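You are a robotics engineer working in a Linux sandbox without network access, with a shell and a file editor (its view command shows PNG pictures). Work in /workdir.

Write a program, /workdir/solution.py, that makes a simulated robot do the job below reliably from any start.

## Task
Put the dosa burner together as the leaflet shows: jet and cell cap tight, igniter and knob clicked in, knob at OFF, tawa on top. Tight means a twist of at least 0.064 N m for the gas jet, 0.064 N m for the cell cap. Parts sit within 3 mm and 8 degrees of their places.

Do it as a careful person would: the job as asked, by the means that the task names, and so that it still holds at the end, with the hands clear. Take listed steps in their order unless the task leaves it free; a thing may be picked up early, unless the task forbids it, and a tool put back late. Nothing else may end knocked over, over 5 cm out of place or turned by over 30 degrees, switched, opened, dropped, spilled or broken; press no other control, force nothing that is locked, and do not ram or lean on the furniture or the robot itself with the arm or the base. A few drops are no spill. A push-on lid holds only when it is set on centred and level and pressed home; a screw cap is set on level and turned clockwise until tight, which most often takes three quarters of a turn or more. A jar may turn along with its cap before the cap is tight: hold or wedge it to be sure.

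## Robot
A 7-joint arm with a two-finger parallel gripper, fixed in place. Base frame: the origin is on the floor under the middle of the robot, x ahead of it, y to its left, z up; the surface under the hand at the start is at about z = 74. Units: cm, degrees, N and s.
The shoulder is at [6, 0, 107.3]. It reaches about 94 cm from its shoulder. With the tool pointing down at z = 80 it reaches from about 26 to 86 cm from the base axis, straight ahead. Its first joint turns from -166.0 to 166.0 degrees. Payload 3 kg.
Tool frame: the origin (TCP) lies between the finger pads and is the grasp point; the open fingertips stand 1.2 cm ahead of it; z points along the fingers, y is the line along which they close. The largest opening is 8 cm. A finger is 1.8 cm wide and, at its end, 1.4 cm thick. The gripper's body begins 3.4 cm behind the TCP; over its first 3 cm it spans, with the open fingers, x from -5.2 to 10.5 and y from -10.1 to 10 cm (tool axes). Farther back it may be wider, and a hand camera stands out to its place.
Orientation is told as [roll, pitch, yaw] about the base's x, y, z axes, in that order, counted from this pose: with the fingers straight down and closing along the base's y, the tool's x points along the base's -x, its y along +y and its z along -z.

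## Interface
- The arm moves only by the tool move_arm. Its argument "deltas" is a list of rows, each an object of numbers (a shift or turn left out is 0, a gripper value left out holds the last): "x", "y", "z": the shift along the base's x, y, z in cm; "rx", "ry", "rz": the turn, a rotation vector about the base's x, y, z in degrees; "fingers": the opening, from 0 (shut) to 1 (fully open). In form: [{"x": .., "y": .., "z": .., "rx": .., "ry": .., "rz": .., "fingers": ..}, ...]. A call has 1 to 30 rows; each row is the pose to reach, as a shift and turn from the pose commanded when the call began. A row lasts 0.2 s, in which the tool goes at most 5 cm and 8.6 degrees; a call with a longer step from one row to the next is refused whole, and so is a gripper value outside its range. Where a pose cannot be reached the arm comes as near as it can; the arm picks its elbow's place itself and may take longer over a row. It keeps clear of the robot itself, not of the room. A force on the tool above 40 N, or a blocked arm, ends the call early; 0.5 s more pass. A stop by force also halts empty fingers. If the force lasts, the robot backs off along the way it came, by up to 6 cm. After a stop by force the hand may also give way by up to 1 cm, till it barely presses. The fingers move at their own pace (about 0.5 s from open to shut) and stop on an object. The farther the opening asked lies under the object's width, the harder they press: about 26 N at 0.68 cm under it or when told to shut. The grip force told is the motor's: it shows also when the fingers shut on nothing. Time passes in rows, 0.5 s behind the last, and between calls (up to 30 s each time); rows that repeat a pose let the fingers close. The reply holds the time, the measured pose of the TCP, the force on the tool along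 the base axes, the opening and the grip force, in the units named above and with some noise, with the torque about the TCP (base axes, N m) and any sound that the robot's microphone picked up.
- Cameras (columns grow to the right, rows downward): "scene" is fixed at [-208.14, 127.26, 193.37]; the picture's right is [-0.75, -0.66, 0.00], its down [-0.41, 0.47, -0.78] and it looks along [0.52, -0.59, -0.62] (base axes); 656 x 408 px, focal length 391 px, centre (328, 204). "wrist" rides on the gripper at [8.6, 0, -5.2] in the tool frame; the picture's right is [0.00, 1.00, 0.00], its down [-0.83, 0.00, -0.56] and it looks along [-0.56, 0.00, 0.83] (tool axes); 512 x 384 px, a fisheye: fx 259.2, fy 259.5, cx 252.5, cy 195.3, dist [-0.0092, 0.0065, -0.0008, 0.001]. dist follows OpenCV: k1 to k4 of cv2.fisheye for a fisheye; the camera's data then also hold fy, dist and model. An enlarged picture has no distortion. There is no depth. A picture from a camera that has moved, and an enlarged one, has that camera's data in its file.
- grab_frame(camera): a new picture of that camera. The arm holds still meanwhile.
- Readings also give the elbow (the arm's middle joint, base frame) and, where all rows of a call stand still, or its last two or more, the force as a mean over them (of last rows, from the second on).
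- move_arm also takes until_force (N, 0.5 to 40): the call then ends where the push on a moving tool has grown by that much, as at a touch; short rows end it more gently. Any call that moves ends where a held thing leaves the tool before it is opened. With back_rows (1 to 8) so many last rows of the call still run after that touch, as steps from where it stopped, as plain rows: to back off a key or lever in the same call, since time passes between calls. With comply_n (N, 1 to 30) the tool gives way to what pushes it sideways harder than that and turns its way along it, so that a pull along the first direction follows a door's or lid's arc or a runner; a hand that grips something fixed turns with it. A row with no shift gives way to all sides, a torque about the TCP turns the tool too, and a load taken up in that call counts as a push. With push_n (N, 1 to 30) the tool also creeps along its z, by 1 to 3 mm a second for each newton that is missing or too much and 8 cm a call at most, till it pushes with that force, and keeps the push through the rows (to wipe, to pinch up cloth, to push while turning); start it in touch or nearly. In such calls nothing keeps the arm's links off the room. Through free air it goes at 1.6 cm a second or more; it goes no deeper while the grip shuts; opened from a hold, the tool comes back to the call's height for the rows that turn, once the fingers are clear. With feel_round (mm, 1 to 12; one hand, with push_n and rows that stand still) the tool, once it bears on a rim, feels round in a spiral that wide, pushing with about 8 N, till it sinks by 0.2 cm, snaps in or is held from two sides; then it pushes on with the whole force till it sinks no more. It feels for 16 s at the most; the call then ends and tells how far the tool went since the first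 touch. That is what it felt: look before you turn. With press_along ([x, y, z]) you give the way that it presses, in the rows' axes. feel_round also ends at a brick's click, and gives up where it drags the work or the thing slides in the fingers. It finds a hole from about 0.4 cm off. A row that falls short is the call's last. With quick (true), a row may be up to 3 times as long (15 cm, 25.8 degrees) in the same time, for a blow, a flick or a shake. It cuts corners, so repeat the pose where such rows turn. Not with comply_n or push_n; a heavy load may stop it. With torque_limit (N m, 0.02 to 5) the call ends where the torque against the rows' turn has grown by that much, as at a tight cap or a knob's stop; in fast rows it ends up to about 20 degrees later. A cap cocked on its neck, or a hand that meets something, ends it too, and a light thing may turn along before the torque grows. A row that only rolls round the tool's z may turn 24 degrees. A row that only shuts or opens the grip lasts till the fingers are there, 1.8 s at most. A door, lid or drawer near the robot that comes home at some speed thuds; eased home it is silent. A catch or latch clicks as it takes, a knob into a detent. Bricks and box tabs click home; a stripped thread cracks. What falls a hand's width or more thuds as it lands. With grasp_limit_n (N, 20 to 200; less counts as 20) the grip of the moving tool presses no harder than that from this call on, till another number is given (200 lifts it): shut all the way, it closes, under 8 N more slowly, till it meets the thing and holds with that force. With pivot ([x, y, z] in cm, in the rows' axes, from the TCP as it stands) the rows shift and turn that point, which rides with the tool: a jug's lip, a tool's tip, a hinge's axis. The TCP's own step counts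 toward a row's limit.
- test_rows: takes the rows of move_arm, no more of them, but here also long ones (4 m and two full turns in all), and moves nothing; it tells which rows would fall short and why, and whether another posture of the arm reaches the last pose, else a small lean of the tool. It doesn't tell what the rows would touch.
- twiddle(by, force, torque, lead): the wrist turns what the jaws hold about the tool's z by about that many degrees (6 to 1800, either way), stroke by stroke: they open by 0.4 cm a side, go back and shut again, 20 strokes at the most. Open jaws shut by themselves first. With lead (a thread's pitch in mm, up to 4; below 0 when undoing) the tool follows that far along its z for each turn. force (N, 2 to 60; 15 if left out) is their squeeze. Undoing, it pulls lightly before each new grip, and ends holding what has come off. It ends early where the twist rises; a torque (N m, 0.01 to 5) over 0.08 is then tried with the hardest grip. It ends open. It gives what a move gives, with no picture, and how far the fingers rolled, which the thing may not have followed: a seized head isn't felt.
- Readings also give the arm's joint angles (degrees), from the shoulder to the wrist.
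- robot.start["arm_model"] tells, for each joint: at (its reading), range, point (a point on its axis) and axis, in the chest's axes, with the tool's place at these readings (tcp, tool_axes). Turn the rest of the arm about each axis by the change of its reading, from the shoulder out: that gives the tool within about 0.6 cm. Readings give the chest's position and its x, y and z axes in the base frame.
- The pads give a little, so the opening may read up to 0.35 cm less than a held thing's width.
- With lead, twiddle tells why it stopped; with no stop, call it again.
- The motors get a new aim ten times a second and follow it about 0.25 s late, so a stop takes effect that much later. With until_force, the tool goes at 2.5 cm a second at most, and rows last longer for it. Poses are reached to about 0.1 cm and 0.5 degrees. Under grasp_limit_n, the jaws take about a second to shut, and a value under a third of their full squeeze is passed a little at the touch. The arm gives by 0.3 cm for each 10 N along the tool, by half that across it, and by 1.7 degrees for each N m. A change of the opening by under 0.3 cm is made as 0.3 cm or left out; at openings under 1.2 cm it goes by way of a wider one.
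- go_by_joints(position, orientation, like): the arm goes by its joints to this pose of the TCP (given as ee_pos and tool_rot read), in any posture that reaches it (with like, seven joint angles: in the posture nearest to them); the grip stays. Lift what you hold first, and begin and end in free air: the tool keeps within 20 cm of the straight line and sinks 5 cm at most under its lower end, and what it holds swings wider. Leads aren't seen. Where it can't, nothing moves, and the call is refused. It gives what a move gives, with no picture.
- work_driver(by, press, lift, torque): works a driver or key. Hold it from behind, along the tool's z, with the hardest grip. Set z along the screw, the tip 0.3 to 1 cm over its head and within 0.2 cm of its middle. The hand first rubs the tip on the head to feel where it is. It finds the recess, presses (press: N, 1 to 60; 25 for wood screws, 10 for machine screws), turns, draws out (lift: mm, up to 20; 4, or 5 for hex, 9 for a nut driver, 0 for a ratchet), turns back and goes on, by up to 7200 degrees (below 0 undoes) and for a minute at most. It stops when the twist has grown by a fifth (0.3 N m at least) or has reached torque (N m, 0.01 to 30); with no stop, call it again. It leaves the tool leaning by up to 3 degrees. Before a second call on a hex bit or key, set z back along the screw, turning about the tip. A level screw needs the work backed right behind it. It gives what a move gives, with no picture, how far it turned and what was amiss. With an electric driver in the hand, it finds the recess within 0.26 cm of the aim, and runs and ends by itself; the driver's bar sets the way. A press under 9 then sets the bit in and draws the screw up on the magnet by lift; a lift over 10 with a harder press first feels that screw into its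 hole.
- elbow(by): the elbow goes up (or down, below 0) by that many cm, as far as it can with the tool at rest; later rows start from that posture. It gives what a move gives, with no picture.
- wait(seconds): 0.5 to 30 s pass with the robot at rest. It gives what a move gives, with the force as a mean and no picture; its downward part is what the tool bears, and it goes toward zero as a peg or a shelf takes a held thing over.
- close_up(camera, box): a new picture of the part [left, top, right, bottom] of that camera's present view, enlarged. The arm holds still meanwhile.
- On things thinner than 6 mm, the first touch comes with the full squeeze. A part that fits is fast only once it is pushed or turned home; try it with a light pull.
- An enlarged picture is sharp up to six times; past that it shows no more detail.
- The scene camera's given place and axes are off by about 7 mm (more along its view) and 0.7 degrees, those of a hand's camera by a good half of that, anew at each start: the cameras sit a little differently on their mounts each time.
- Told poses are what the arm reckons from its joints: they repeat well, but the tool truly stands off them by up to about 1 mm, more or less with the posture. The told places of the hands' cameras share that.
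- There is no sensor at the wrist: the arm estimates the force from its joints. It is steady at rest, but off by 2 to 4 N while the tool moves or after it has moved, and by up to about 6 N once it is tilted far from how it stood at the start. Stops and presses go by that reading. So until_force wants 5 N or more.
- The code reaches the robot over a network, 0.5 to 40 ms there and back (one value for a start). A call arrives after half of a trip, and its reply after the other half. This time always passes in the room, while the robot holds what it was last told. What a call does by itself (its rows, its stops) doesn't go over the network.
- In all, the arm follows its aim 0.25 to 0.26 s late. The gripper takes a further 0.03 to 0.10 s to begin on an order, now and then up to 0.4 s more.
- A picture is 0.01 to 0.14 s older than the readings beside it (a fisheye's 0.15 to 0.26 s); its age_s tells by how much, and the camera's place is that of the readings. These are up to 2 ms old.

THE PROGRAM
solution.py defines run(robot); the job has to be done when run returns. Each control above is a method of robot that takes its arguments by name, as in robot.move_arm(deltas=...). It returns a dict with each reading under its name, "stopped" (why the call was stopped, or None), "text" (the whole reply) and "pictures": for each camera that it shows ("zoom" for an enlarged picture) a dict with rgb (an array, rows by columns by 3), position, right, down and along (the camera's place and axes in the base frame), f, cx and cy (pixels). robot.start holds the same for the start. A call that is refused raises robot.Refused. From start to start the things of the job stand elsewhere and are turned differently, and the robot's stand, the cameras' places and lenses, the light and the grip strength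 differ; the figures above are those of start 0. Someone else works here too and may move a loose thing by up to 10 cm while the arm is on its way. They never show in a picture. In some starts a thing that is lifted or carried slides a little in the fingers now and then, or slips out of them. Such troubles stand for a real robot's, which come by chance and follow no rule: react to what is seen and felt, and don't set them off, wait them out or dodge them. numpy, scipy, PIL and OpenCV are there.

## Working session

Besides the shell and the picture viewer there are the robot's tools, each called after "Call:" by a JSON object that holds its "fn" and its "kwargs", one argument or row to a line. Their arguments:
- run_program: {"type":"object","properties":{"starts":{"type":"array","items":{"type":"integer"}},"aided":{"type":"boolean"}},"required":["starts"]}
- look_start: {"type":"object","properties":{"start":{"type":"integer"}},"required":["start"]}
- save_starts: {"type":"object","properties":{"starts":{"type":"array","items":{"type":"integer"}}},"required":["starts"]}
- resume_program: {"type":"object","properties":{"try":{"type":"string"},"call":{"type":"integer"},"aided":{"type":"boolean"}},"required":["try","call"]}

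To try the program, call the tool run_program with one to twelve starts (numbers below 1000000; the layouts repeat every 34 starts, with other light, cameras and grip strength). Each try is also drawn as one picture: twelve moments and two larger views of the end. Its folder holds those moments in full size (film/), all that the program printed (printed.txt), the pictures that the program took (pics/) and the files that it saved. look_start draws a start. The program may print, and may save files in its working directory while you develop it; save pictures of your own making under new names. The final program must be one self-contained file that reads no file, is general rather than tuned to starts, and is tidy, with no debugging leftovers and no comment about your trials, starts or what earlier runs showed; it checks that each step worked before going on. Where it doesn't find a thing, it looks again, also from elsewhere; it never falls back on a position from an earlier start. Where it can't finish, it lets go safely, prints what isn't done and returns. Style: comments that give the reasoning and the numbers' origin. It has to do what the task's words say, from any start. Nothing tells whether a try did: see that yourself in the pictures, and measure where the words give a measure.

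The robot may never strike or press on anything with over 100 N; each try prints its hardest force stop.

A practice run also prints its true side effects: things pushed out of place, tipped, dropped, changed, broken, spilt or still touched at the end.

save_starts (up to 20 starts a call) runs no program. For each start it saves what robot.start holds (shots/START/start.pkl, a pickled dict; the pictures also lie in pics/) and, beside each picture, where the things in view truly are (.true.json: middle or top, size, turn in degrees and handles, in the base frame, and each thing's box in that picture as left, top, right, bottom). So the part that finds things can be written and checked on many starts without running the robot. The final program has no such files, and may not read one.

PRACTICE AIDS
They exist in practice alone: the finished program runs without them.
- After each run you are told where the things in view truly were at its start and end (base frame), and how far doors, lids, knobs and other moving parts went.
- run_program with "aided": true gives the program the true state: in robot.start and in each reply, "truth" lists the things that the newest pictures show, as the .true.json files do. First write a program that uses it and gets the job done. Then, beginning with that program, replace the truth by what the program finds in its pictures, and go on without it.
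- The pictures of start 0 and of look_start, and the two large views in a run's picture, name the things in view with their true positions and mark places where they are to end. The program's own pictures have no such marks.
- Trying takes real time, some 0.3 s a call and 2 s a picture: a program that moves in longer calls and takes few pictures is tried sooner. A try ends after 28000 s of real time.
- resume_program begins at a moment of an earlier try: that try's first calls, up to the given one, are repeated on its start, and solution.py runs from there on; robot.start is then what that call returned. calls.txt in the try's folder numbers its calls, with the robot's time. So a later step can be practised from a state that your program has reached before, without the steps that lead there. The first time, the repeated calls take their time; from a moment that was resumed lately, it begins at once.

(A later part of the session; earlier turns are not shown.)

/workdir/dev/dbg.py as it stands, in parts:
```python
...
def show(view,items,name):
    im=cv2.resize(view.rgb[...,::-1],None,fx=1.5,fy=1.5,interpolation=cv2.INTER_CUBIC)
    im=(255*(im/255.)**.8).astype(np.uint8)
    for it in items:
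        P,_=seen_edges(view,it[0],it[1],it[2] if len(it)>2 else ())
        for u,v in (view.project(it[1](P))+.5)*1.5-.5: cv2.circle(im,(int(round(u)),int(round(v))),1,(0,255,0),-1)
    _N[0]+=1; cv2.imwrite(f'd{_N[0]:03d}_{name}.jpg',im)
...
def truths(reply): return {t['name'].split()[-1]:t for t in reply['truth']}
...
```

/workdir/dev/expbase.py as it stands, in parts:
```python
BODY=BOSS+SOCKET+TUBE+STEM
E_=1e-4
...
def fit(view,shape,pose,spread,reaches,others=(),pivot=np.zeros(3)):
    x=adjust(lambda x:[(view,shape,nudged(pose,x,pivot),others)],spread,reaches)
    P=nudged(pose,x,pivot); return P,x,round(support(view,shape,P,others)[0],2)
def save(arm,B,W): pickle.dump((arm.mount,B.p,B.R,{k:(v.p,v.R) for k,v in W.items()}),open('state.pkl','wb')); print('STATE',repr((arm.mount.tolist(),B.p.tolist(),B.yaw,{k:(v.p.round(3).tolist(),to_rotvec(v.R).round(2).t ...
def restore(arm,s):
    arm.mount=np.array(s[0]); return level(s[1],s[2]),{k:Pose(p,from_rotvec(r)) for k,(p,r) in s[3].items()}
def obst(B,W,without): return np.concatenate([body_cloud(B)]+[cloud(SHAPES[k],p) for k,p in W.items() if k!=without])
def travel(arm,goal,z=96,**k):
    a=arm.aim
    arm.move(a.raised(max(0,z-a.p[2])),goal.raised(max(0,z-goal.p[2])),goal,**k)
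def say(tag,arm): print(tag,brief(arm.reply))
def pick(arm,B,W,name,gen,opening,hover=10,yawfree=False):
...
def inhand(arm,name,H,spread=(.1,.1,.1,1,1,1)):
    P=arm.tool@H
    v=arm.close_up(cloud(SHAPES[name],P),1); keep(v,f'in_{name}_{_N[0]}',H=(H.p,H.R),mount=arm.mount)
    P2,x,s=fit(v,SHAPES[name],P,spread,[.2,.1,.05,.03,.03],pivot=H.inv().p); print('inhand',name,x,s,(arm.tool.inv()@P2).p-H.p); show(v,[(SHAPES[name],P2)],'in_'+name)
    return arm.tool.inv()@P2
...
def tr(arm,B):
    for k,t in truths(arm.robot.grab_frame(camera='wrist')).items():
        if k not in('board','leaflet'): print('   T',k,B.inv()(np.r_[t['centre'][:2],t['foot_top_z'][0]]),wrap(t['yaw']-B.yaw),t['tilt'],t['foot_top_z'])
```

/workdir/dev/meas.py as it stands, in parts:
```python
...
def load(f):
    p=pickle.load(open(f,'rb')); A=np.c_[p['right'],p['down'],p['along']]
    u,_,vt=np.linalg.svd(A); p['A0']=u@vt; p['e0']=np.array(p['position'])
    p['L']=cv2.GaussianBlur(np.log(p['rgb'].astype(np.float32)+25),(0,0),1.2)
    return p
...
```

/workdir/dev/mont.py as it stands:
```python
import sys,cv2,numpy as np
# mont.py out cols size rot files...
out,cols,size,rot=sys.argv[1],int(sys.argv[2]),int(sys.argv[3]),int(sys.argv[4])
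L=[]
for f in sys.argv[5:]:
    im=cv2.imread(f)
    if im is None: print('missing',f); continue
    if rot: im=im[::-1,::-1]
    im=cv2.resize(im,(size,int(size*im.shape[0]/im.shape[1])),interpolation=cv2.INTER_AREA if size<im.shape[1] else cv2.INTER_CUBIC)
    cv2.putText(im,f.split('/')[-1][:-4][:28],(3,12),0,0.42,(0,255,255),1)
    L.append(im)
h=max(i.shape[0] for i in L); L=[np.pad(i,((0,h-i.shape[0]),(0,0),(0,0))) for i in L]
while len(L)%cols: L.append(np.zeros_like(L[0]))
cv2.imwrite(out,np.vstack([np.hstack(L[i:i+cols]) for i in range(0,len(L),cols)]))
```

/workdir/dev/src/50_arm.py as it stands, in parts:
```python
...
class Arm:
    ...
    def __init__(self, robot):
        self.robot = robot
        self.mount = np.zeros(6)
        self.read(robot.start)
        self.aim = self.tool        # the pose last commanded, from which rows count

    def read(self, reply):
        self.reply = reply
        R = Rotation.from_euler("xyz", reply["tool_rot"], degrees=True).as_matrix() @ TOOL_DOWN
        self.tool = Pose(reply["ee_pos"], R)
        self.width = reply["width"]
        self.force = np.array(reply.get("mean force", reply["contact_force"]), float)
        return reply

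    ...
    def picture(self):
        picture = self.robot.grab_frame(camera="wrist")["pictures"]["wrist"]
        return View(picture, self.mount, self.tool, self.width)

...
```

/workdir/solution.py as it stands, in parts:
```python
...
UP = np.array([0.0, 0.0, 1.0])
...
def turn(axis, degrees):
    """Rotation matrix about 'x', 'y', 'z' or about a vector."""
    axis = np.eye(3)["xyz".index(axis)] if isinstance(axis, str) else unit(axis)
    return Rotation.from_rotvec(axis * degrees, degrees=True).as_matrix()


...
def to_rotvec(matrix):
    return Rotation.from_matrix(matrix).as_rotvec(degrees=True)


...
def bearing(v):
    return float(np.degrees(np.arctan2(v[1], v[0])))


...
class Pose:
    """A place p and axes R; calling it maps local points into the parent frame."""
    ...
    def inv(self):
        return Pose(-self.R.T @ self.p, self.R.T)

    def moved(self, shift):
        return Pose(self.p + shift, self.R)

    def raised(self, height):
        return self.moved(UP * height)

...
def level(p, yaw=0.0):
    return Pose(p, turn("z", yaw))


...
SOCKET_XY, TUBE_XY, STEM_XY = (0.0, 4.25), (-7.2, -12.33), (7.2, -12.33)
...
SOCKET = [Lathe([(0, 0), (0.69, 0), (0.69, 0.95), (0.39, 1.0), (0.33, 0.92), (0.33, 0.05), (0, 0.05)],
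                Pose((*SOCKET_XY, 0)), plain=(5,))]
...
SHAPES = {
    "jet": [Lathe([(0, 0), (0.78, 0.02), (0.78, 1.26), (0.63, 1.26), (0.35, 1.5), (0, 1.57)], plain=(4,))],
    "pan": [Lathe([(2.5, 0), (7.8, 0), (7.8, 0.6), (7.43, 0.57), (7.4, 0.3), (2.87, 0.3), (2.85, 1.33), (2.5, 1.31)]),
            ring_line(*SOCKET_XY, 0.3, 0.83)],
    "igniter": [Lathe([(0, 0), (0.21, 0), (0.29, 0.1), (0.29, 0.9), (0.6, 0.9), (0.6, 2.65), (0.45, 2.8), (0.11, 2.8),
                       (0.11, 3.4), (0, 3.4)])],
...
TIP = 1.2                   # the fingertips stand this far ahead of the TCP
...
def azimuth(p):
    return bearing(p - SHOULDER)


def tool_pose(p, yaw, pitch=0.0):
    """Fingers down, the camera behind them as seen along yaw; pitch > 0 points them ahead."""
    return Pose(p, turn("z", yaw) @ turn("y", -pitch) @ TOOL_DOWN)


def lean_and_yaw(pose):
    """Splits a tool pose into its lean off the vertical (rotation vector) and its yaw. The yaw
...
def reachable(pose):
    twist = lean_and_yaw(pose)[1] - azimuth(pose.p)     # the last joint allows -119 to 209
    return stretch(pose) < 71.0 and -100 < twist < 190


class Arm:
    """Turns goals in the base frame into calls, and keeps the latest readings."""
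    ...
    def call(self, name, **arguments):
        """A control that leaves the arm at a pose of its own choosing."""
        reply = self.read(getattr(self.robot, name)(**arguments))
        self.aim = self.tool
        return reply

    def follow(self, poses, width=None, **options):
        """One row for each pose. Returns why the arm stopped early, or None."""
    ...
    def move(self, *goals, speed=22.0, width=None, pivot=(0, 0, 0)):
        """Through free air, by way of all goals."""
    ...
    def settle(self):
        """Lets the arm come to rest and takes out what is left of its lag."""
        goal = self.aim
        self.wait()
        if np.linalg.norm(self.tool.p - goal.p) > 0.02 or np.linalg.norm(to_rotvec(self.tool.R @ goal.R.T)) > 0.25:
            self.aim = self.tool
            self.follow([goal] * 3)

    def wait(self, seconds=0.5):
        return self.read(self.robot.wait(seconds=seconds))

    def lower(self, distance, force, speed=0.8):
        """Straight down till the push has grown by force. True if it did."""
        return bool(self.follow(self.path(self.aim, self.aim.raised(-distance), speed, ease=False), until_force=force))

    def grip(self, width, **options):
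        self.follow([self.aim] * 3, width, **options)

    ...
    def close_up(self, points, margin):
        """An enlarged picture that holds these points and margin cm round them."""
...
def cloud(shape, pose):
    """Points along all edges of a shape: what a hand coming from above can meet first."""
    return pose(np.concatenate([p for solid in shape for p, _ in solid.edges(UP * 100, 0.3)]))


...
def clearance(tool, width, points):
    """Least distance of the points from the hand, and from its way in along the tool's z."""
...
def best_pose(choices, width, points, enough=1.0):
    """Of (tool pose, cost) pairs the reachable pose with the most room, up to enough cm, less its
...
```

```bash
cd /workdir && cut -c1-420 runs/011_start0/printed.txt | head -24; tail -15 runs/011_start0/calls.txt
```

```text
calib [-0.092  0.091  0.001  0.217 -0.356  0.107 -0.306  0.411 -0.094  0.95 ] [0.51, 0.69, 0.59, 0.6, 0.6]
body [50.512 40.795 81.251] -44.78337398100502
jet room 1.0466059505877254 yaw (array([ 0., -0.,  0.]), 114.0)
jet fit [-0.102  0.087 -0.    -0.     0.     0.   ] 0.75
at time: 29.8 | ee_pos: [28.98, 55.13, 76.43] | tool_rot: [-0.3, -0.1, 114.0] | contact_force: [0.5, 0.7, 1.4] | mean force: [0.41, 0.63, 1.22] | moment: [-0.1, 0.02, 0.29] | width: 2.38 | finger_force: 0.0
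grip time: 31.1 | ee_pos: [28.98, 55.13, 76.43] | tool_rot: [-0.3, -0.1, 114.0] | contact_force: [0.5, 0.6, 1.4] | mean force: [0.53, 0.69, 1.36] | moment: [-0.09, 0.02, 0.3] | width: 1.5 | finger_force: 26.2
inhand jet [ 0.027  0.04  -0.049 -0.276  0.548  0.003] 0.72 [-0.033  0.013  0.048]
True
low time: 42.6 | ee_pos: [50.55, 40.85, 84.81] | tool_rot: [0.2, 0.2, 45.0] | contact_force: [0.1, 0.7, 0.5] | moment: [-0.1, -0.02, 0.19] | width: 1.5 | finger_force: 26.3 | stopped in row 11: the force on the tool changed by as much as was asked; the commanded pose now lies on the row's line, as far along as the tool got
foot [-0.025  0.012  2.13 ]
tw time: 112.2 | ee_pos: [50.39, 40.84, 84.56] | tool_rot: [-0.2, 0.3, -95.8] | contact_force: [-0.2, 1.4, 0.1] | mean force: [-0.09, 0.53, 0.25] | moment: [-0.26, -0.11, 0.14] | width: 2.48 | finger_force: 0.1 | fingers rolled: 1040.0 | strokes: 7
foot [-0.151 -0.008  1.88 ]
regrip time: 114.6 | ee_pos: [50.37, 40.85, 84.56] | tool_rot: [-0.2, 0.3, -95.8] | contact_force: [-1.4, 1.7, 0.7] | mean force: [-1.37, 1.72, 0.73] | moment: [-0.28, -0.19, 0.12] | width: 1.47 | finger_force: 26.7
twist time: 118.0 | ee_pos: [50.38, 40.85, 84.54] | tool_rot: [-0.4, 0.4, -108.8] | contact_force: [-0.8, 0.3, -0.7] | moment: [-0.15, 0.04, 0.19] | width: 1.47 | finger_force: 25.7 | stopped in row 14: the torque grew by the amount asked; the commanded pose is now the measured one
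tw rest time: 119.1 | ee_pos: [50.38, 40.85, 84.54] | tool_rot: [-0.4, 0.4, -108.8] | contact_force: [-0.8, 0.9, -0.8] | mean force: [-0.74, 0.73, -0.76] | moment: [-0.15, 0.04, 0.19] | width: 1.47 | finger_force: 26.2
open time: 121.5 | ee_pos: [50.38, 40.85, 84.54] | tool_rot: [-0.4, 0.4, -108.8] | contact_force: [-0.4, 0.9, -0.8] | mean force: [-0.38, 0.89, -0.77] | moment: [-0.14, 0.05, 0.2] | width: 2.97 | finger_force: 0.1
   T body [-0.018 -1.56  -7.251] -0.21662601899498668 0 [74.0, 83.5]
   T pan [-38.735 -11.525  -6.251] -86.21662601899499 0 [75.0, 76.4]
   T cup [-19.941   3.041  -6.251] -1.2166260189949867 0 [75.0, 77.6]
   T ring [-20.044  -5.515  -6.251] -1.2166260189949867 0 [75.0, 76.7]
   T top [-16.536 -12.882  -6.251] 87.78337398100501 0 [75.0, 76.5]
   T stand [-35.044  10.735  -6.251] -1.2166260189949867 0 [75.0, 81.0]
   T cell [39.492 -6.164 -6.251] 4.783373981005013 0 [75.0, 80.0]
   T tawa [29.404  0.167 -6.251] -85.21662601899499 0 [75.0, 79.8]
27 38.7 s wait
28 39.8 s move_arm
29 39.8 s close_up
30 42.6 s move_arm
31 43.6 s wait
32 112.2 s twiddle
33 113.6 s move_arm
34 114.6 s wait
35 118.0 s move_arm
36 119.1 s wait
37 120.4 s move_arm
38 121.5 s wait
39 122.6 s move_arm
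40 122.6 s grab_frame
41 124.9 s move_arm
```

```bash
cd /workdir && python3 - <<'EOF'
import pickle
s=pickle.load(open('shots/0/start.pkl','rb'))
print(s['arm_model']); print(s.keys())
EOF
cat > dev/exp3.py <<'EOF'
def run(robot):
    arm=Arm(robot); print(robot.start['text'])
    def tw(**k):
        arm.call('twiddle',**k); print(k); print('   ',arm.reply['text'].replace('\n',' | '))
    for i in range(5):
        tw(by=360,force=15,torque=0.08,lead=1.0)
        if arm.reply['stopped']: break
    for t in (0.08,.1,.12,.16,.2,.3,.4,.6):
        tw(by=90,force=15,torque=t,lead=1.0)
EOF
cat dev/src/*.py dev/dbg.py dev/expbase.py dev/exp3.py > solution.py
```

```text
{'at': [11.49, -21.21, 0.61, 140.17, 0.29, 61.0, 11.89], 'range': [[-164.0, 164.0], [-99.0, 99.0], [-164.0, 164.0], [6.0, 174.0], [-164.0, 164.0], [-33.0, 179.0], [-209.0, 119.0]], 'point': [[6.0, 0.0, 0.0], [6.0, 0.0, 0.0], [-5.2, -2.28, 29.46], [2.31, -0.66, 32.44], [39.09, 7.15, 21.07], [39.09, 7.15, 21.07], [47.71, 8.97, 10.38]], 'axis': [[0.0, 0.0, 1.0], [-0.1991, 0.98, 0.0], [-0.3546, -0.0721, 0.9323], [-0.2089, 0.9779, -0.0039], [0.8561, 0.1809, -0.4842], [-0.2064, 0.9785, 0.0006], [0.0006, 0.0008, -1.0]], 'slides': [False, False, False, False, False, False, False], 'tcp': [47.71, 8.98, 0.38], 'tool_axes': [[-1.0, -0.0004, -0.0006], [-0.0004, 1.0, 0.0008], [0.0006, 0.0008, -1.0]]}
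dict_keys(['stopped', 'text', 'time', 'ee_pos', 'tool_rot', 'contact_force', 'moment', 'width', 'finger_force', 'joint angles', 'elbow', 'chest position', 'chest axes', 'pictures', 'arm_model'])
```

Call:
{"fn": "resume_program", "kwargs": {
  "try": "011_start0",
  "call": 31,
  "aided": true
}}

```text
start 0: the program ran to its end; ended at 252 s after 12 calls; force stops 0; side effects: none; picture: runs/012_start0/film.png
truly, at the start (base frame, cm): steel burner body middle [49.6, 39.7, 78.7], turned -45.0 degrees; drip pan middle [14.9, 59.9, 75.7], turned -131.0 degrees; burner cup middle [38.5, 57.0, 76.3], turned -46.0 degrees; flame ring middle [32.4, 51.0, 75.8], turned -46.0 degrees; burner top middle [29.7, 43.3, 75.7], turned 43.0 degrees; round pan stand middle [33.2, 73.1, 78.0], turned -46.0 degrees; igniter cell middle [74.2, 8.6, 77.5], turned -40.0 degrees; black iron tawa middle [71.5, 20.2, 77.4], turned -130.0 degrees; gas jet middle [29.1, 55.0, 75.7], turned -41.0 degrees; spark igniter middle [44.4, 67.2, 75.6], turned 65.0 degrees; gas knob middle [68.9, 3.3, 76.2], turned -40.0 degrees; cell cap middle [56.6, 14.9, 75.9], turned -40.0 degrees; parts board middle [71.1, 19.7, 75.1], turned -40.0 degrees
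truly, at the end (base frame, cm): steel burner body middle [49.5, 39.7, 78.7], turned -45.0 degrees; drip pan middle [14.9, 59.9, 75.7], turned -131.0 degrees; burner cup middle [38.5, 57.0, 76.3], turned -46.0 degrees; flame ring middle [32.4, 51.0, 75.8], turned -46.0 degrees; burner top middle [29.7, 43.3, 75.7], turned 43.0 degrees; round pan stand middle [33.2, 73.1, 78.0], turned -46.0 degrees; black iron tawa middle [71.5, 20.2, 77.4], turned -130.0 degrees; gas jet middle [50.4, 40.6, 83.5], turned 115.0 degrees; gas knob middle [68.9, 3.3, 76.2], turned -40.0 degrees; cell cap middle [56.6, 14.9, 75.9], turned -40.0 degrees; parts board middle [71.1, 19.7, 75.1], turned -40.0 degrees; parts board middle [30.1, 63.1, 75.1], turned -46.0 degrees; dosa burner leaflet middle [90.8, 49.2, 87.3], turned -42.0 degrees
e to the torque asked for
{'by': 90, 'force': 15, 'torque': 0.16, 'lead': 1.0}
    time: 193.2 | ee_pos: [50.44, 40.77, 84.55] | tool_rot: [0.0, 0.2, -13.9] | contact_force: [0.4, 0.2, 0.3] | mean force: [0.26, 0.27, 0.19] | moment: [-0.14, -0.09, 0.23] | width: 2.42 | finger_force: 0.1 | joint angles: [41.9, 28.1, 0.6, 115.5, -0.2, 36.5, 56.5] | elbow: [22.4, 14.88, 131.29] | chest position: [0.0, -0.0, 107.31] | chest axes: [[1.0, 0.0, 0.0], [0.0, 1.0, 0.0], [0.0, 0.0, 1.0]] | fingers rolled: 90.0 | strokes: 2
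{'by': 90, 'force': 15, 'torque': 0.2, 'lead': 1.0}
    time: 206.7 | ee_pos: [50.44, 40.73, 84.58] | tool_rot: [-0.1, 0.1, -43.7] | contact_force: [-0.8, 1.2, -0.5] | mean force: [-0.79, 1.08, -0.49] | moment: [-0.24, -0.09, 0.21] | width: 2.55 | finger_force: 0.1 | joint angles: [46.9, 28.1, -4.5, 115.6, 3.7, 36.5, 83.7] | elbow: [21.61, 15.71, 131.31] | chest position: [0.0, -0.0, 107.31] | chest axes: [[1.0, 0.0, 0.0], [0.0, 1.0, 0.0], [0.0, 0.0, 1.0]] | fingers rolled: 90.0 | strokes: 2
{'by': 90, 'force': 15, 'torque': 0.3, 'lead': 1.0}
    time: 221.0 | ee_pos: [50.38, 40.77, 84.56] | tool_rot: [-0.1, 0.1, -74.0] | contact_force: [-0.6, 0.7, -0.1] | mean force: [-0.65, 0.6, -0.25] | moment: [0.02, -0.25, 0.07] | width: 2.52 | finger_force: 0.1 | joint angles: [64.4, 30.2, -22.2, 115.2, 18.2, 37.9, 104.4] | elbow: [18.51, 19.0, 130.8] | chest position: [0.0, -0.0, 107.31] | chest axes: [[1.0, 0.0, 0.0], [0.0, 1.0, 0.0], [0.0, 0.0, 1.0]] | fingers rolled: 90.0 | strokes: 2
{'by': 90, 'force': 15, 'torque': 0.4, 'lead': 1.0}
    time: 239.6 | ee_pos: [50.38, 40.76, 84.53] | tool_rot: [0.0, 0.3, -44.1] | contact_force: [0.6, 0.0, 0.0] | mean force: [0.65, -0.01, 0.08] | moment: [-0.06, -0.08, 0.12] | width: 2.55 | finger_force: 0.0 | joint angles: [56.7, 28.9, -14.4, 115.6, 12.0, 36.9, 78.5] | elbow: [19.91, 17.49, 131.09] | chest position: [0.0, -0.0, 107.31] | chest axes: [[1.0, 0.0, 0.0], [0.0, 1.0, 0.0], [0.0, 0.0, 1.0]] | fingers rolled: 90.0 | strokes: 2
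{'by': 90, 'force': 15, 'torque': 0.6, 'lead': 1.0}
    time: 252.3 | ee_pos: [50.36, 40.73, 84.54] | tool_rot: [-0.1, -0.1, -74.1] | contact_force: [0.9, 1.0, 0.5] | mean force: [0.6, 1.18, 0.26] | moment: [-0.15, -0.01, 0.23] | width: 2.52 | finger_force: 0.1 | joint angles: [66.5, 30.7, -24.3, 115.1, 19.8, 38.3, 103.5] | elbow: [18.1, 19.39, 130.6] | chest position: [0.0, -0.0, 107.31] | chest axes: [[1.0, 0.0, 0.0], [0.0, 1.0, 0.0], [0.0, 0.0, 1.0]] | fingers rolled: 90.0 | strokes: 2
```

```bash
cd /workdir && sed -e 's/| elbow.*1.0\]\]//' -e 's/contact_force[^|]*|//' runs/012_start0/printed.txt | cut -c1-420; cat runs/012_start0/calls.txt | tail -14
```

```text
time: 43.6
ee_pos: [50.55, 40.85, 84.8]
tool_rot: [0.2, 0.2, 45.0]
contact_force: [0.1, 0.7, 0.4]
mean force: [0.06, 0.72, 0.45]
moment: [-0.09, -0.03, 0.19]
width: 1.5
finger_force: 26.2
joint angles: [26.1, 29.2, 16.6, 114.9, -12.8, 37.9, 6.0]
elbow: [24.99, 12.0, 131.0]
chest position: [0.0, -0.0, 107.31]
chest axes: [[1.0, 0.0, 0.0], [0.0, 1.0, 0.0], [0.0, 0.0, 1.0]]
{'by': 360, 'force': 15, 'torque': 0.08, 'lead': 1.0}
    time: 73.4 | ee_pos: [50.49, 40.76, 84.76] | tool_rot: [0.5, 0.3, 44.9] |  mean force: [-0.7, 1.23, -0.71] | moment: [-0.2, -0.21, 0.12] | width: 2.48 | finger_force: 0.0 | joint angles: [45.6, 27.9, -3.3, 115.4, 3.3, 37.1, -4.8]  | fingers rolled: 360.0 | strokes: 4
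{'by': 360, 'force': 15, 'torque': 0.08, 'lead': 1.0}
    time: 102.5 | ee_pos: [50.44, 40.72, 84.68] | tool_rot: [0.4, 0.6, 44.6] |  mean force: [0.5, 0.58, 0.23] | moment: [0.01, -0.05, 0.14] | width: 2.48 | finger_force: 0.0 | joint angles: [45.5, 28.1, -3.1, 115.3, 3.0, 37.4, -4.3]  | fingers rolled: 360.0 | strokes: 4
{'by': 360, 'force': 15, 'torque': 0.08, 'lead': 1.0}
    time: 129.9 | ee_pos: [50.45, 40.78, 84.58] | tool_rot: [0.5, 0.5, 44.0] |  mean force: [-0.16, 1.77, 0.54] | moment: [-0.12, -0.19, 0.16] | width: 2.48 | finger_force: 0.1 | joint angles: [37.8, 28.3, 4.7, 115.2, -2.9, 37.1, 0.2]  | fingers rolled: 360.0 | strokes: 4
{'by': 360, 'force': 15, 'torque': 0.08, 'lead': 1.0}
    time: 153.0 | ee_pos: [50.42, 40.8, 84.54] | tool_rot: [0.6, 0.1, 86.3] |  mean force: [0.37, 0.06, -1.44] | moment: [-0.02, -0.01, 0.15] | width: 2.48 | finger_force: 0.0 | joint angles: [27.9, 29.2, 14.8, 115.0, -11.2, 37.7, -36.4]  | fingers rolled: 134.0 | strokes: 4 | stopped: the twist at the wrist rose to the torque asked for
{'by': 90, 'force': 15, 'torque': 0.08, 'lead': 1.0}
    time: 163.6 | ee_pos: [50.42, 40.81, 84.55] | tool_rot: [0.4, 0.1, 83.5] |  mean force: [0.9, 0.72, -0.07] | moment: [-0.08, 0.12, 0.27] | width: 2.48 | finger_force: 0.1 | joint angles: [28.3, 29.1, 14.4, 115.2, -11.1, 37.4, -33.7]  | fingers rolled: 2.0 | strokes: 2 | stopped: the twist at the wrist rose to the torque asked for
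{'by': 90, 'force': 15, 'torque': 0.1, 'lead': 1.0}
    time: 174.2 | ee_pos: [50.42, 40.82, 84.55] | tool_rot: [0.3, 0.1, 79.3] |  mean force: [0.45, 0.94, 0.01] | moment: [-0.13, -0.07, 0.13] | width: 2.48 | finger_force: 0.0 | joint angles: [29.0, 29.0, 13.7, 115.3, -10.7, 37.2, -29.6]  | fingers rolled: 2.0 | strokes: 2 | stopped: the twist at the wrist rose to the torque asked for
{'by': 90, 'force': 15, 'torque': 0.12, 'lead': 1.0}
    time: 184.8 | ee_pos: [50.42, 40.78, 84.55] | tool_rot: [0.2, 0.1, 76.1] |  mean force: [0.25, 1.66, 0.33] | moment: [-0.21, -0.02, 0.19] | width: 2.48 | finger_force: 0.1 | joint angles: [29.4, 28.9, 13.2, 115.4, -10.4, 37.1, -26.7]  | fingers rolled: 2.0 | strokes: 2 | stopped: the twist at the wrist rose to the torque asked for
{'by': 90, 'force': 15, 'torque': 0.16, 'lead': 1.0}
    time: 193.2 | ee_pos: [50.44, 40.77, 84.55] | tool_rot: [0.0, 0.2, -13.9] |  mean force: [0.26, 0.27, 0.19] | moment: [-0.14, -0.09, 0.23] | width: 2.42 | finger_force: 0.1 | joint angles: [41.9, 28.1, 0.6, 115.5, -0.2, 36.5, 56.5]  | fingers rolled: 90.0 | strokes: 2
{'by': 90, 'force': 15, 'torque': 0.2, 'lead': 1.0}
    time: 206.7 | ee_pos: [50.44, 40.73, 84.58] | tool_rot: [-0.1, 0.1, -43.7] |  mean force: [-0.79, 1.08, -0.49] | moment: [-0.24, -0.09, 0.21] | width: 2.55 | finger_force: 0.1 | joint angles: [46.9, 28.1, -4.5, 115.6, 3.7, 36.5, 83.7]  | fingers rolled: 90.0 | strokes: 2
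{'by': 90, 'force': 15, 'torque': 0.3, 'lead': 1.0}
    time: 221.0 | ee_pos: [50.38, 40.77, 84.56] | tool_rot: [-0.1, 0.1, -74.0] |  mean force: [-0.65, 0.6, -0.25] | moment: [0.02, -0.25, 0.07] | width: 2.52 | finger_force: 0.1 | joint angles: [64.4, 30.2, -22.2, 115.2, 18.2, 37.9, 104.4]  | fingers rolled: 90.0 | strokes: 2
{'by': 90, 'force': 15, 'torque': 0.4, 'lead': 1.0}
    time: 239.6 | ee_pos: [50.38, 40.76, 84.53] | tool_rot: [0.0, 0.3, -44.1] |  mean force: [0.65, -0.01, 0.08] | moment: [-0.06, -0.08, 0.12] | width: 2.55 | finger_force: 0.0 | joint angles: [56.7, 28.9, -14.4, 115.6, 12.0, 36.9, 78.5]  | fingers rolled: 90.0 | strokes: 2
{'by': 90, 'force': 15, 'torque': 0.6, 'lead': 1.0}
    time: 252.3 | ee_pos: [50.36, 40.73, 84.54] | tool_rot: [-0.1, -0.1, -74.1] |  mean force: [0.6, 1.18, 0.26] | moment: [-0.15, -0.01, 0.23] | width: 2.52 | finger_force: 0.1 | joint angles: [66.5, 30.7, -24.3, 115.1, 19.8, 38.3, 103.5]  | fingers rolled: 90.0 | strokes: 2
30 42.6 s move_arm
31 43.6 s wait
32 73.4 s twiddle
33 102.5 s twiddle
34 129.9 s twiddle
35 153.0 s twiddle
36 163.6 s twiddle
37 174.2 s twiddle
38 184.8 s twiddle
39 193.2 s twiddle
40 206.7 s twiddle
41 221.0 s twiddle
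42 239.6 s twiddle
43 252.3 s twiddle
```

```bash
cd /workdir && grep STATE runs/011_start0/printed.txt | tail -1 | sed 's/^STATE /S0=/' > dev/state.py && cat >> dev/expbase.py <<'EOF'
def refit_body(arm,B,shape,others=()):
    travel(arm,tool_pose(B((0,-3,15)),B.yaw+90)); arm.wait()
    v=arm.close_up(B([(0,4.25,0),(*TUBE_XY,0),(*STEM_XY,0)]),2)
    P,x,s=fit(v,shape,B,[.3,.3,E_,E_,E_,1],[.3,.2,.1,.07,.05],others); print('body',x,s); return P
def target(arm,B,shape,at,others=()):
    v=arm.close_up(B((*at,1)),3)
    P,x,s=fit(v,shape,B,[.2,.2,E_,E_,E_,E_],[.2,.1,.07,.05,.03],others); print('target',x,s); show(v,[(shape,P,others)],'target'); return P
EOF
cat > dev/exp4.py <<'EOF'
def run(robot):
    arm=Arm(robot); B,W=restore(arm,S0)
    arm.move(arm.aim.raised(8))
    B=refit_body(arm,B,BODY,[(SHAPES['jet'],B.raised(1.56))]); W['jet']=B.raised(1.56); yaw=B.yaw+90
    def pan_grasps(P):
        return [(tool_pose(P.p+UP*(.45+TIP),P.yaw+90+d),abs(d)/100) for d in range(-40,41,5)]
    H=pick(arm,B,W,'pan',pan_grasps,7.2,14,True)
    inhand(arm,'pan',H)
    G=B@H.inv()
    travel(arm,G.raised(3.6)); arm.settle(); say('hover',arm); inhand(arm,'pan',H)
    arm.move(G.raised(1.3),speed=3); arm.settle(); inhand(arm,'pan',H)
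    print(arm.lower(1.8,5,0.4)); say('low',arm); arm.wait(); print('foot',B.inv()((arm.tool@H).p))
    arm.grip(7.2); arm.move(arm.aim.raised(10)); arm.wait(); W['pan']=B
    v=arm.close_up(cloud(SHAPES['pan'],B),1); show(v,[(SHAPES['pan'],B)],'pan_done'); tr(arm,B); save(arm,B,W)
    # igniter: look
    I=W['igniter']; c=I((0,0,1.7))
    travel(arm,tool_pose(c+[0,0,10],azimuth(c))); arm.wait()
    for i in range(3):
        v=arm.close_up(c,3); show(v,[(SHAPES['igniter'],I)],'ign'); print(truths(arm.robot.grab_frame(camera='wrist'))['igniter']); arm.wait(20)
EOF
cat dev/src/*.py dev/dbg.py dev/expbase.py dev/state.py dev/exp4.py > solution.py
```

```text
(no output)
```

Call:
{"fn": "resume_program", "kwargs": {
  "try": "012_start0",
  "call": 38,
  "aided": true
}}

```text
start 0: the program crashed; ended at 190 s after 3 calls; force stops 0; side effects: none; picture: runs/013_start0/film.png
truly, at the start (base frame, cm): steel burner body middle [49.6, 39.7, 78.7], turned -45.0 degrees; drip pan middle [14.9, 59.9, 75.7], turned -131.0 degrees; burner cup middle [38.5, 57.0, 76.3], turned -46.0 degrees; flame ring middle [32.4, 51.0, 75.8], turned -46.0 degrees; burner top middle [29.7, 43.3, 75.7], turned 43.0 degrees; round pan stand middle [33.2, 73.1, 78.0], turned -46.0 degrees; igniter cell middle [74.2, 8.6, 77.5], turned -40.0 degrees; black iron tawa middle [71.5, 20.2, 77.4], turned -130.0 degrees; gas jet middle [29.1, 55.0, 75.7], turned -41.0 degrees; spark igniter middle [44.4, 67.2, 75.6], turned 65.0 degrees; gas knob middle [68.9, 3.3, 76.2], turned -40.0 degrees; cell cap middle [56.6, 14.9, 75.9], turned -40.0 degrees; parts board middle [71.1, 19.7, 75.1], turned -40.0 degrees
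truly, at the end (base frame, cm): steel burner body middle [49.5, 39.7, 78.7], turned -45.0 degrees; drip pan middle [14.9, 59.9, 75.7], turned -131.0 degrees; burner cup middle [38.5, 57.0, 76.3], turned -46.0 degrees; flame ring middle [32.4, 51.0, 75.8], turned -46.0 degrees; burner top middle [29.7, 43.3, 75.7], turned 43.0 degrees; round pan stand middle [33.2, 73.1, 78.0], turned -46.0 degrees; igniter cell middle [74.2, 8.6, 77.5], turned -40.0 degrees; black iron tawa middle [71.5, 20.2, 77.4], turned -130.0 degrees; gas jet middle [50.5, 40.7, 83.5], turned 115.0 degrees; spark igniter middle [44.4, 67.2, 75.6], turned 103.0 degrees; gas knob middle [68.9, 3.3, 76.2], turned -40.0 degrees; cell cap middle [56.6, 14.9, 75.9], turned -40.0 degrees; parts board middle [71.1, 19.7, 75.1], turned -40.0 degrees; parts board middle [30.1, 63.1, 75.1], turned -46.0 degrees
Traceback (most recent call last):
  File "solution.py", line 656, in run
    B=refit_body(arm,B,BODY,[(SHAPES['jet'],B.raised(1.56))]); W['jet']=B.raised(1.56); yaw=B.yaw+90
  File "solution.py", line 647, in refit_body
    v=arm.close_up(B([(0,4.25,0),(*TUBE_XY,0),(*STEM_XY,0)]),2)
  File "solution.py", line 512, in close_up
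    lens = self.robot.start["pictures"]["wrist"]
           ~~~~~~~~~~~~~~~~~~~~~~~~~~~~^^^^^^^^^
KeyError: 'wrist'
```

```bash
cd /workdir && python3 - <<'EOF'
p='dev/src/50_arm.py'; s=open(p).read()
s=s.replace('''        self.aim = self.tool        # the pose last commanded, from which rows count
''','''        self.aim = self.tool        # the pose last commanded, from which rows count
        self.lens = self.picture().data
''').replace('''        lens = self.robot.start["pictures"]["wrist"]
''','''        lens = self.lens
''')
open(p,'w').write(s)
EOF
cat dev/src/*.py dev/dbg.py dev/expbase.py dev/state.py dev/exp4.py > solution.py
```

```text
(no output)
```

Call:
{"fn": "resume_program", "kwargs": {
  "try": "012_start0",
  "call": 38,
  "aided": true
}}

```text
start 0: the program ran to its end; ended at 291 s after 43 calls; force stops 0; side effects: none; picture: runs/014_start0/film.png
truly, at the start (base frame, cm): steel burner body middle [49.6, 39.7, 78.7], turned -45.0 degrees; drip pan middle [14.9, 59.9, 75.7], turned -131.0 degrees; burner cup middle [38.5, 57.0, 76.3], turned -46.0 degrees; flame ring middle [32.4, 51.0, 75.8], turned -46.0 degrees; burner top middle [29.7, 43.3, 75.7], turned 43.0 degrees; round pan stand middle [33.2, 73.1, 78.0], turned -46.0 degrees; igniter cell middle [74.2, 8.6, 77.5], turned -40.0 degrees; black iron tawa middle [71.5, 20.2, 77.4], turned -130.0 degrees; gas jet middle [29.1, 55.0, 75.7], turned -41.0 degrees; spark igniter middle [44.4, 67.2, 75.6], turned 65.0 degrees; gas knob middle [68.9, 3.3, 76.2], turned -40.0 degrees; cell cap middle [56.6, 14.9, 75.9], turned -40.0 degrees; parts board middle [71.1, 19.7, 75.1], turned -40.0 degrees
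truly, at the end (base frame, cm): steel burner body middle [49.5, 39.7, 78.7], turned -45.0 degrees; drip pan middle [50.5, 40.7, 81.9], turned -45.0 degrees; burner cup middle [38.5, 57.0, 76.3], turned -46.0 degrees; flame ring middle [32.4, 51.0, 75.8], turned -46.0 degrees; round pan stand middle [33.2, 73.1, 78.0], turned -46.0 degrees; black iron tawa middle [71.5, 20.2, 77.4], turned -130.0 degrees; spark igniter middle [44.4, 67.2, 75.6], turned 137.0 degrees; parts board middle [30.1, 63.1, 75.1], turned -46.0 degrees
.47] | tool_rot: [0.1, -0.1, 70.3] | contact_force: [-0.1, 0.7, -1.3] | mean force: [-0.02, 0.55, -1.4] | moment: [-0.14, -0.13, 0.12] | width: 5.67 | finger_force: 26.0
inhand pan [-0.007  0.045  0.101  0.079  0.09   0.063] 0.56 [-0.042  0.025 -0.1  ]
inhand pan [ 0.005  0.04   0.098  0.057  0.094 -0.009] 0.56 [-0.041  0.012 -0.098]
True
low time: 220.4 | ee_pos: [50.43, 40.82, 82.8] | tool_rot: [0.1, -0.1, 70.8] | contact_force: [-1.3, 0.7, 0.5] | moment: [-0.15, -0.37, 0.08] | width: 5.67 | finger_force: 25.9 | stopped in row 3: the force on the tool changed by as much as was asked; the commanded pose now lies on the row's line, as far along as the tool got
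foot [ 0.023 -0.011 -0.121]
   T body [ 0.122 -1.436 -7.251] -0.28431551703997116 0 [74.0, 83.5]
   T pan [ 0.129 -0.022 -0.051] -0.28431551703997116 0 [81.2, 82.6]
   T cup [-19.867   3.118  -6.251] -1.2843155170399712 0 [75.0, 77.6]
   T ring [-19.98   -5.438  -6.251] -1.2843155170399712 0 [75.0, 76.7]
   T top [-16.481 -12.809  -6.251] 87.71568448296 0 [75.0, 76.5]
   T stand [-34.961  10.829  -6.251] -1.2843155170399712 0 [75.0, 81.0]
   T tawa [29.475  0.186 -6.251] -85.28431551703997 0 [75.0, 79.8]
   T jet [ 0.129 -0.022  1.549] 159.71568448296 0 [82.8, 84.3]
   T cap [ 22.616 -14.064  -6.251] 4.715684482960029 0 [75.0, 76.8]
STATE ([-0.35617830228278163, 0.1073865600682553, -0.3060316735521434, 0.4109654947630585, -0.09377748402995555, 0.9496605958862974], [50.423830018738336, 40.80661516200568, 81.25058302515083], -44.71568448296003, {'jet': ([50.424, 40.807, 82.811], [-0.0, -0.0, -44.72]), 'pan': ([50.424, 40.807, 81.251], [-0.0, -0.0, -44.72]), 'igniter': ([45.118, 68.741, 75.6], [50.54, -79.33, 50.54]), 'cup': ([38.5, 57.0, 75.0], [0.0, 0.0, -46.0]), 'ring': ([32.4, 51.0, 75.0], [0.0, 0.0, -46.0]), 'top': ([29.7, 43.3, 75.0], [0.0, 0.0, 43.0]), 'cell': ([74.2, 8.6, 75.0], [0.0, 0.0, -40.0]), 'cap': ([56.6, 14.9, 75.0], [0.0, 0.0, -40.0]), 'knob': ([68.9, 3.3, 75.0], [0.0, 0.0, -40.0]), 'stand': ([33.2, 73.1, 75.0], [0.0, 0.0, -46.0]), 'tawa': ([75.742, 25.256, 75.0], [-0.0, -0.0, -130.0])})
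{'name': 'spark igniter', 'centre': [44.4, 67.2, 75.6], 'size': [1.2, 1.2, 3.4], 'yaw': 137.0, 'tilt': 90, 'foot_top_z': [75.0, 76.2]}
{'name': 'spark igniter', 'centre': [44.4, 67.2, 75.6], 'size': [1.2, 1.2, 3.4], 'yaw': 137.0, 'tilt': 90, 'foot_top_z': [75.0, 76.2]}
{'name': 'spark igniter', 'centre': [44.4, 67.2, 75.6], 'size': [1.2, 1.2, 3.4], 'yaw': 137.0, 'tilt': 90, 'foot_top_z': [75.0, 76.2]}
```

```bash
cd /workdir && cut -c1-330 runs/014_start0/printed.txt | head -12; python3 dev/mont.py dev/m.png 4 440 0 runs/014_start0/d*.jpg; tail -45 runs/014_start0/calls.txt | tr '\n' ';'
```

```text
body [-0.088  0.012  0.    -0.    -0.     0.068] 0.59
pan room 3.0 yaw (array([ 0., -0.,  0.]), -16.0)
pan fit [-0.087  0.038 -0.     0.     0.     0.511] 0.64
at time: 200.2 | ee_pos: [14.85, 59.93, 76.67] | tool_rot: [0.1, -0.1, -15.4] | contact_force: [0.9, -1.4, -0.1] | mean force: [0.91, -1.43, -0.1] | moment: [0.04, 0.0, 0.09] | width: 7.21 | finger_force: 0.0
grip time: 201.5 | ee_pos: [14.75, 59.94, 76.61] | tool_rot: [0.1, -0.1, -15.5] | contact_force: [-1.4, -0.4, 1.4] | mean force: [-0.78, -0.13, 1.25] | moment: [0.09, -0.25, 0.15] | width: 5.67 | finger_force: 25.4
inhand pan [ 0.038  0.003  0.116 -0.055  0.058 -0.121] 0.53 [-0.035  0.012 -0.116]
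hover time: 210.7 | ee_pos: [50.46, 40.8, 86.47] | tool_rot: [0.1, -0.1, 70.3] | contact_force: [-0.1, 0.7, -1.3] | mean force: [-0.02, 0.55, -1.4] | moment: [-0.14, -0.13, 0.12] | width: 5.67 | finger_force: 26.0
inhand pan [-0.007  0.045  0.101  0.079  0.09   0.063] 0.56 [-0.042  0.025 -0.1  ]
inhand pan [ 0.005  0.04   0.098  0.057  0.094 -0.009] 0.56 [-0.041  0.012 -0.098]
True
low time: 220.4 | ee_pos: [50.43, 40.82, 82.8] | tool_rot: [0.1, -0.1, 70.8] | contact_force: [-1.3, 0.7, 0.5] | moment: [-0.15, -0.37, 0.08] | width: 5.67 | finger_force: 25.9 | stopped in row 3: the force on the tool changed by as much as was asked; the commanded pose now lies on the row's line, as far along as the tool got
foot [ 0.023 -0.011 -0.121]
37 174.2 s twiddle;38 184.8 s twiddle;39 184.8 s grab_frame;40 186.0 s move_arm;41 188.5 s move_arm;42 189.5 s wait;43 189.6 s close_up;44 193.6 s move_arm;45 194.6 s wait;46 194.6 s close_up;47 196.7 s move_arm;48 198.0 s move_arm;49 199.1 s wait;50 200.2 s move_arm;51 201.5 s move_arm;52 202.6 s wait;53 202.6 s close_up;54 207.2 s move_arm;55 208.5 s move_arm;56 209.6 s wait;57 210.7 s move_arm;58 210.8 s close_up;59 212.4 s move_arm;60 213.4 s wait;61 214.5 s move_arm;62 214.6 s close_up;63 219.2 s move_arm;64 220.4 s move_arm;65 221.4 s wait;66 222.7 s move_arm;67 223.9 s move_arm;68 224.9 s wait;69 224.9 s close_up;70 225.0 s grab_frame;71 228.2 s move_arm;72 229.2 s wait;73 229.2 s close_up;74 229.3 s grab_frame;75 249.8 s wait;76 249.9 s close_up;77 249.9 s grab_frame;78 270.5 s wait;79 270.5 s close_up;80 270.6 s grab_frame;81 291.1 s wait;
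```

View /workdir/dev/m.png

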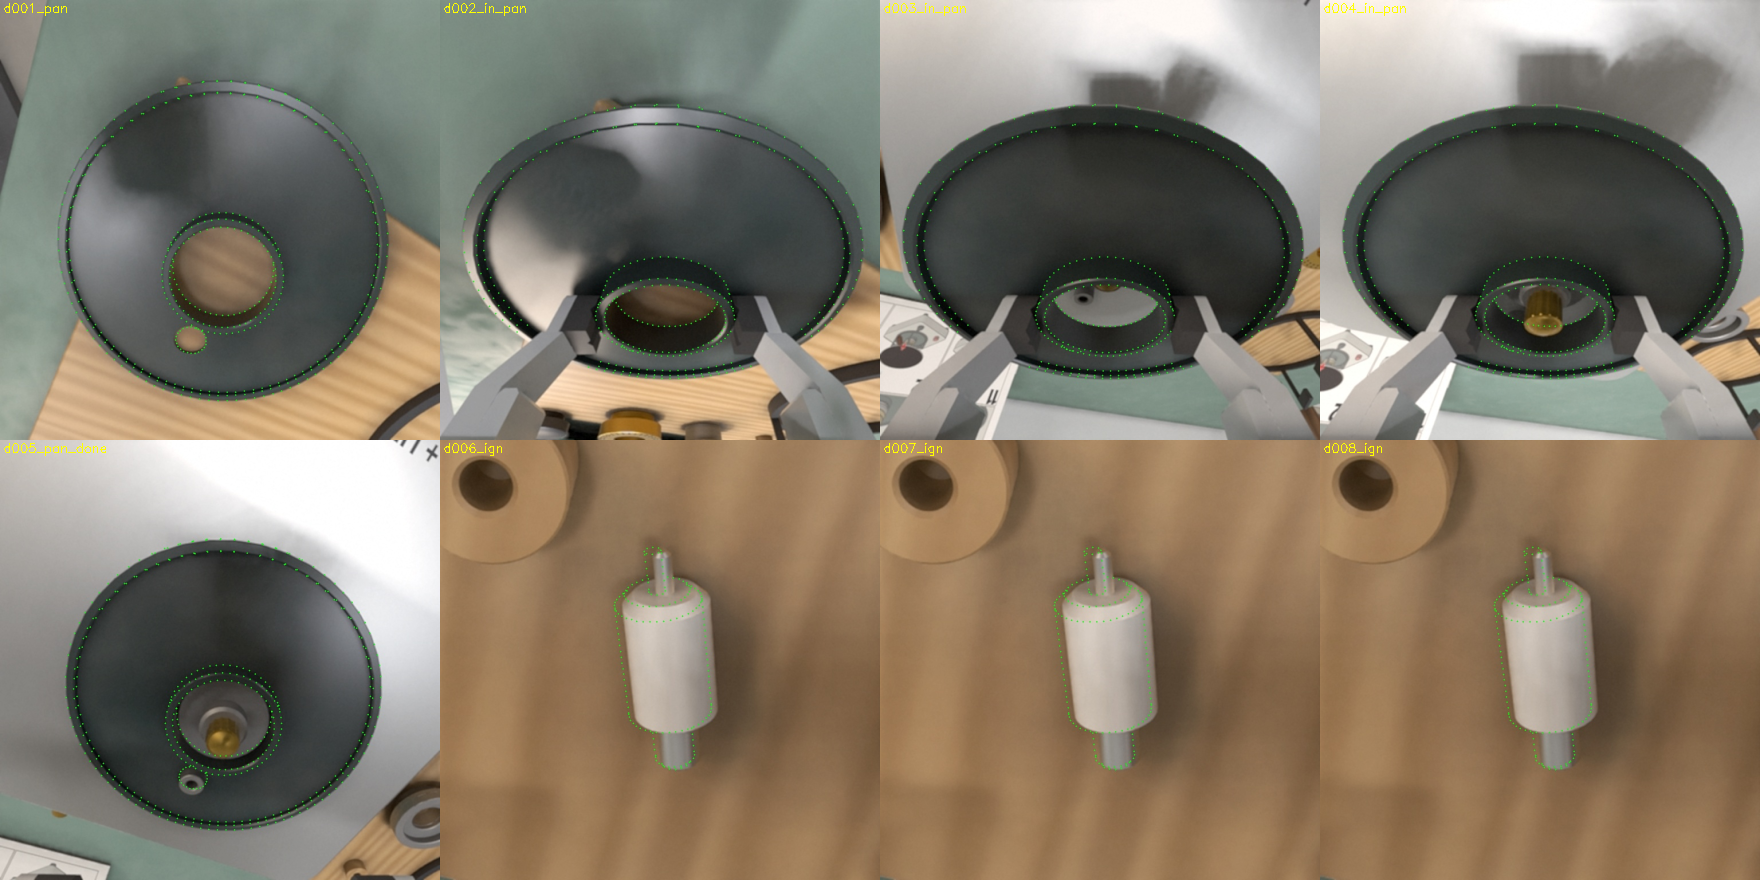

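```bash
cd /workdir && grep STATE runs/014_start0/printed.txt | tail -1 | sed 's/^STATE /S0=/' > dev/state.py && cat > dev/exp5.py <<'EOF'
def lying(c,yaw): return level(c,yaw)@Pose((0,0,0),turn('y',-90))@Pose((0,0,-1.85))
def run(robot):
    arm=Arm(robot); B,W=restore(arm,S0); yaw=B.yaw+90
    I=W['igniter']; S=SHAPES['igniter']; mid=np.array([0,0,1.85])
    v=arm.close_up(I(mid),3); I,x,s=fit(v,S,I,[.4,.4,E_,E_,E_,6],[.3,.2,.1,.05,.03],pivot=mid); print(x,s); show(v,[(S,I)],'ign')
    for r in (36,39,42,46,58):
        for b in (45,55,62):
            G=tool_pose(np.r_[6+r*.707,r*.707,82.8],45,b); a=arm.aim
            rows=[dict(zip(("x","y","z","rx","ry","rz"),map(float,np.r_[p.p-a.p,to_rotvec(p.R@a.R.T)]))) for p in (tool_pose(G.p+[0,0,8],45),G.raised(6),G)]
            print(r,b,robot.test_rows(deltas=rows)['text'][:300].replace('\n','|'))
    d=bearing(-I.R[:,2])
    G=tool_pose(I(mid)+UP*(TIP-.5),d); print('room',clearance(G,2.4,obst(B,W,'igniter')))
    arm.move(G.raised(1.5),width=2.4,speed=12); arm.move(G,speed=3); arm.settle(); say('at',arm); H=arm.tool.inv()@I
    arm.grip(0); say('grip',arm); arm.wait(); inhand(arm,'igniter',H,(.1,.1,.1,3,3,3))
    L=lying(B((0,-12.3,.6)),yaw); G=L@H.inv()
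    travel(arm,G.raised(.5)); arm.settle(); inhand(arm,'igniter',H,(.1,.1,.1,3,3,3))
    print(arm.lower(.9,5,.4)); say('low',arm); arm.wait(); print('axis',B.inv()((arm.tool@H)(mid)))
    arm.grip(2.4); arm.move(arm.aim.raised(7),speed=8); arm.wait()
    for i in range(2):
        v=arm.close_up(L(mid),3); L,x,s=fit(v,S,L,[.4,.4,E_,E_,E_,6],[.3,.2,.1,.05,.03],pivot=mid); print('lying',x,s); show(v,[(S,L)],'laid'); arm.wait(5)
    b=55
    T=tool_pose(np.zeros(3),bearing(-L.R[:,2]),b); G=T.moved(L((0,0,1.95))-UP*.5-T((.9,0,TIP)))
    print('room',clearance(G,2.4,obst(B,W,'igniter')))
    arm.move(G.raised(6)); arm.move(G.raised(1),speed=8); arm.move(G,speed=2); arm.settle(); say('at',arm); H=arm.tool.inv()@L
    arm.grip(0); say('grip',arm); arm.wait(); inhand(arm,'igniter',H,(.1,.1,.1,3,3,3))
    arm.move(G.raised(12)); 
    pts=obst(B,W,'igniter'); C=[]
    for y in range(0,360,10):
        G=level(B((*SOCKET_XY,.45)),y)@H.inv(); C.append((G,0)); print(y,round(lean_and_yaw(G)[1]-azimuth(G.p)),reachable(G),round(clearance(G,2.0,pts),2))
    room,G=best_pose(C,2.0,pts,.6); print(room,lean_and_yaw(G))
    arm.move(G.raised(10)); arm.move(G.raised(1),speed=10); arm.settle(); say('hover',arm); H2=inhand(arm,'igniter',H,(.1,.1,.1,3,3,3))
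    show(arm.close_up(B((*SOCKET_XY,2)),2.5),[(SOCKET,B),(S,arm.tool@H)],'over')
    print(arm.lower(1.1,5,.3)); say('low',arm); arm.wait(); print('foot',B.inv()((arm.tool@H).p))
    arm.grip(2.0); arm.move(arm.aim.raised(3),speed=4); arm.wait(); show(arm.close_up(B((*SOCKET_XY,2)),2.5),[(SOCKET,B)],'stood'); tr(arm,B)
    arm.move(arm.aim.raised(6)); G=tool_pose(B((*SOCKET_XY,2.9+TIP)),yaw)
    arm.move(G.raised(6),width=.6); arm.move(G.raised(1.6),speed=8); arm.settle();  show(arm.close_up(B((*SOCKET_XY,2)),2.5),[(SOCKET,B)],'above')
    print(arm.lower(1.8,5,.4)); say('low',arm); arm.wait(); print('shoulder',B.inv()(arm.tool((0,0,TIP))))
    arm.follow([arm.aim]*10,push_n=28); say('push',arm); print('shoulder',B.inv()(arm.tool((0,0,TIP))))
    arm.move(arm.aim.raised(5),speed=6); arm.wait(); show(arm.close_up(B((*SOCKET_XY,2)),2.5),[(SOCKET,B),(S,B.moved(B.R@[0,4.25,.1]))],'done'); tr(arm,B)
EOF
cat dev/src/*.py dev/dbg.py dev/expbase.py dev/state.py dev/exp5.py > solution.py
```

```text
(no output)
```

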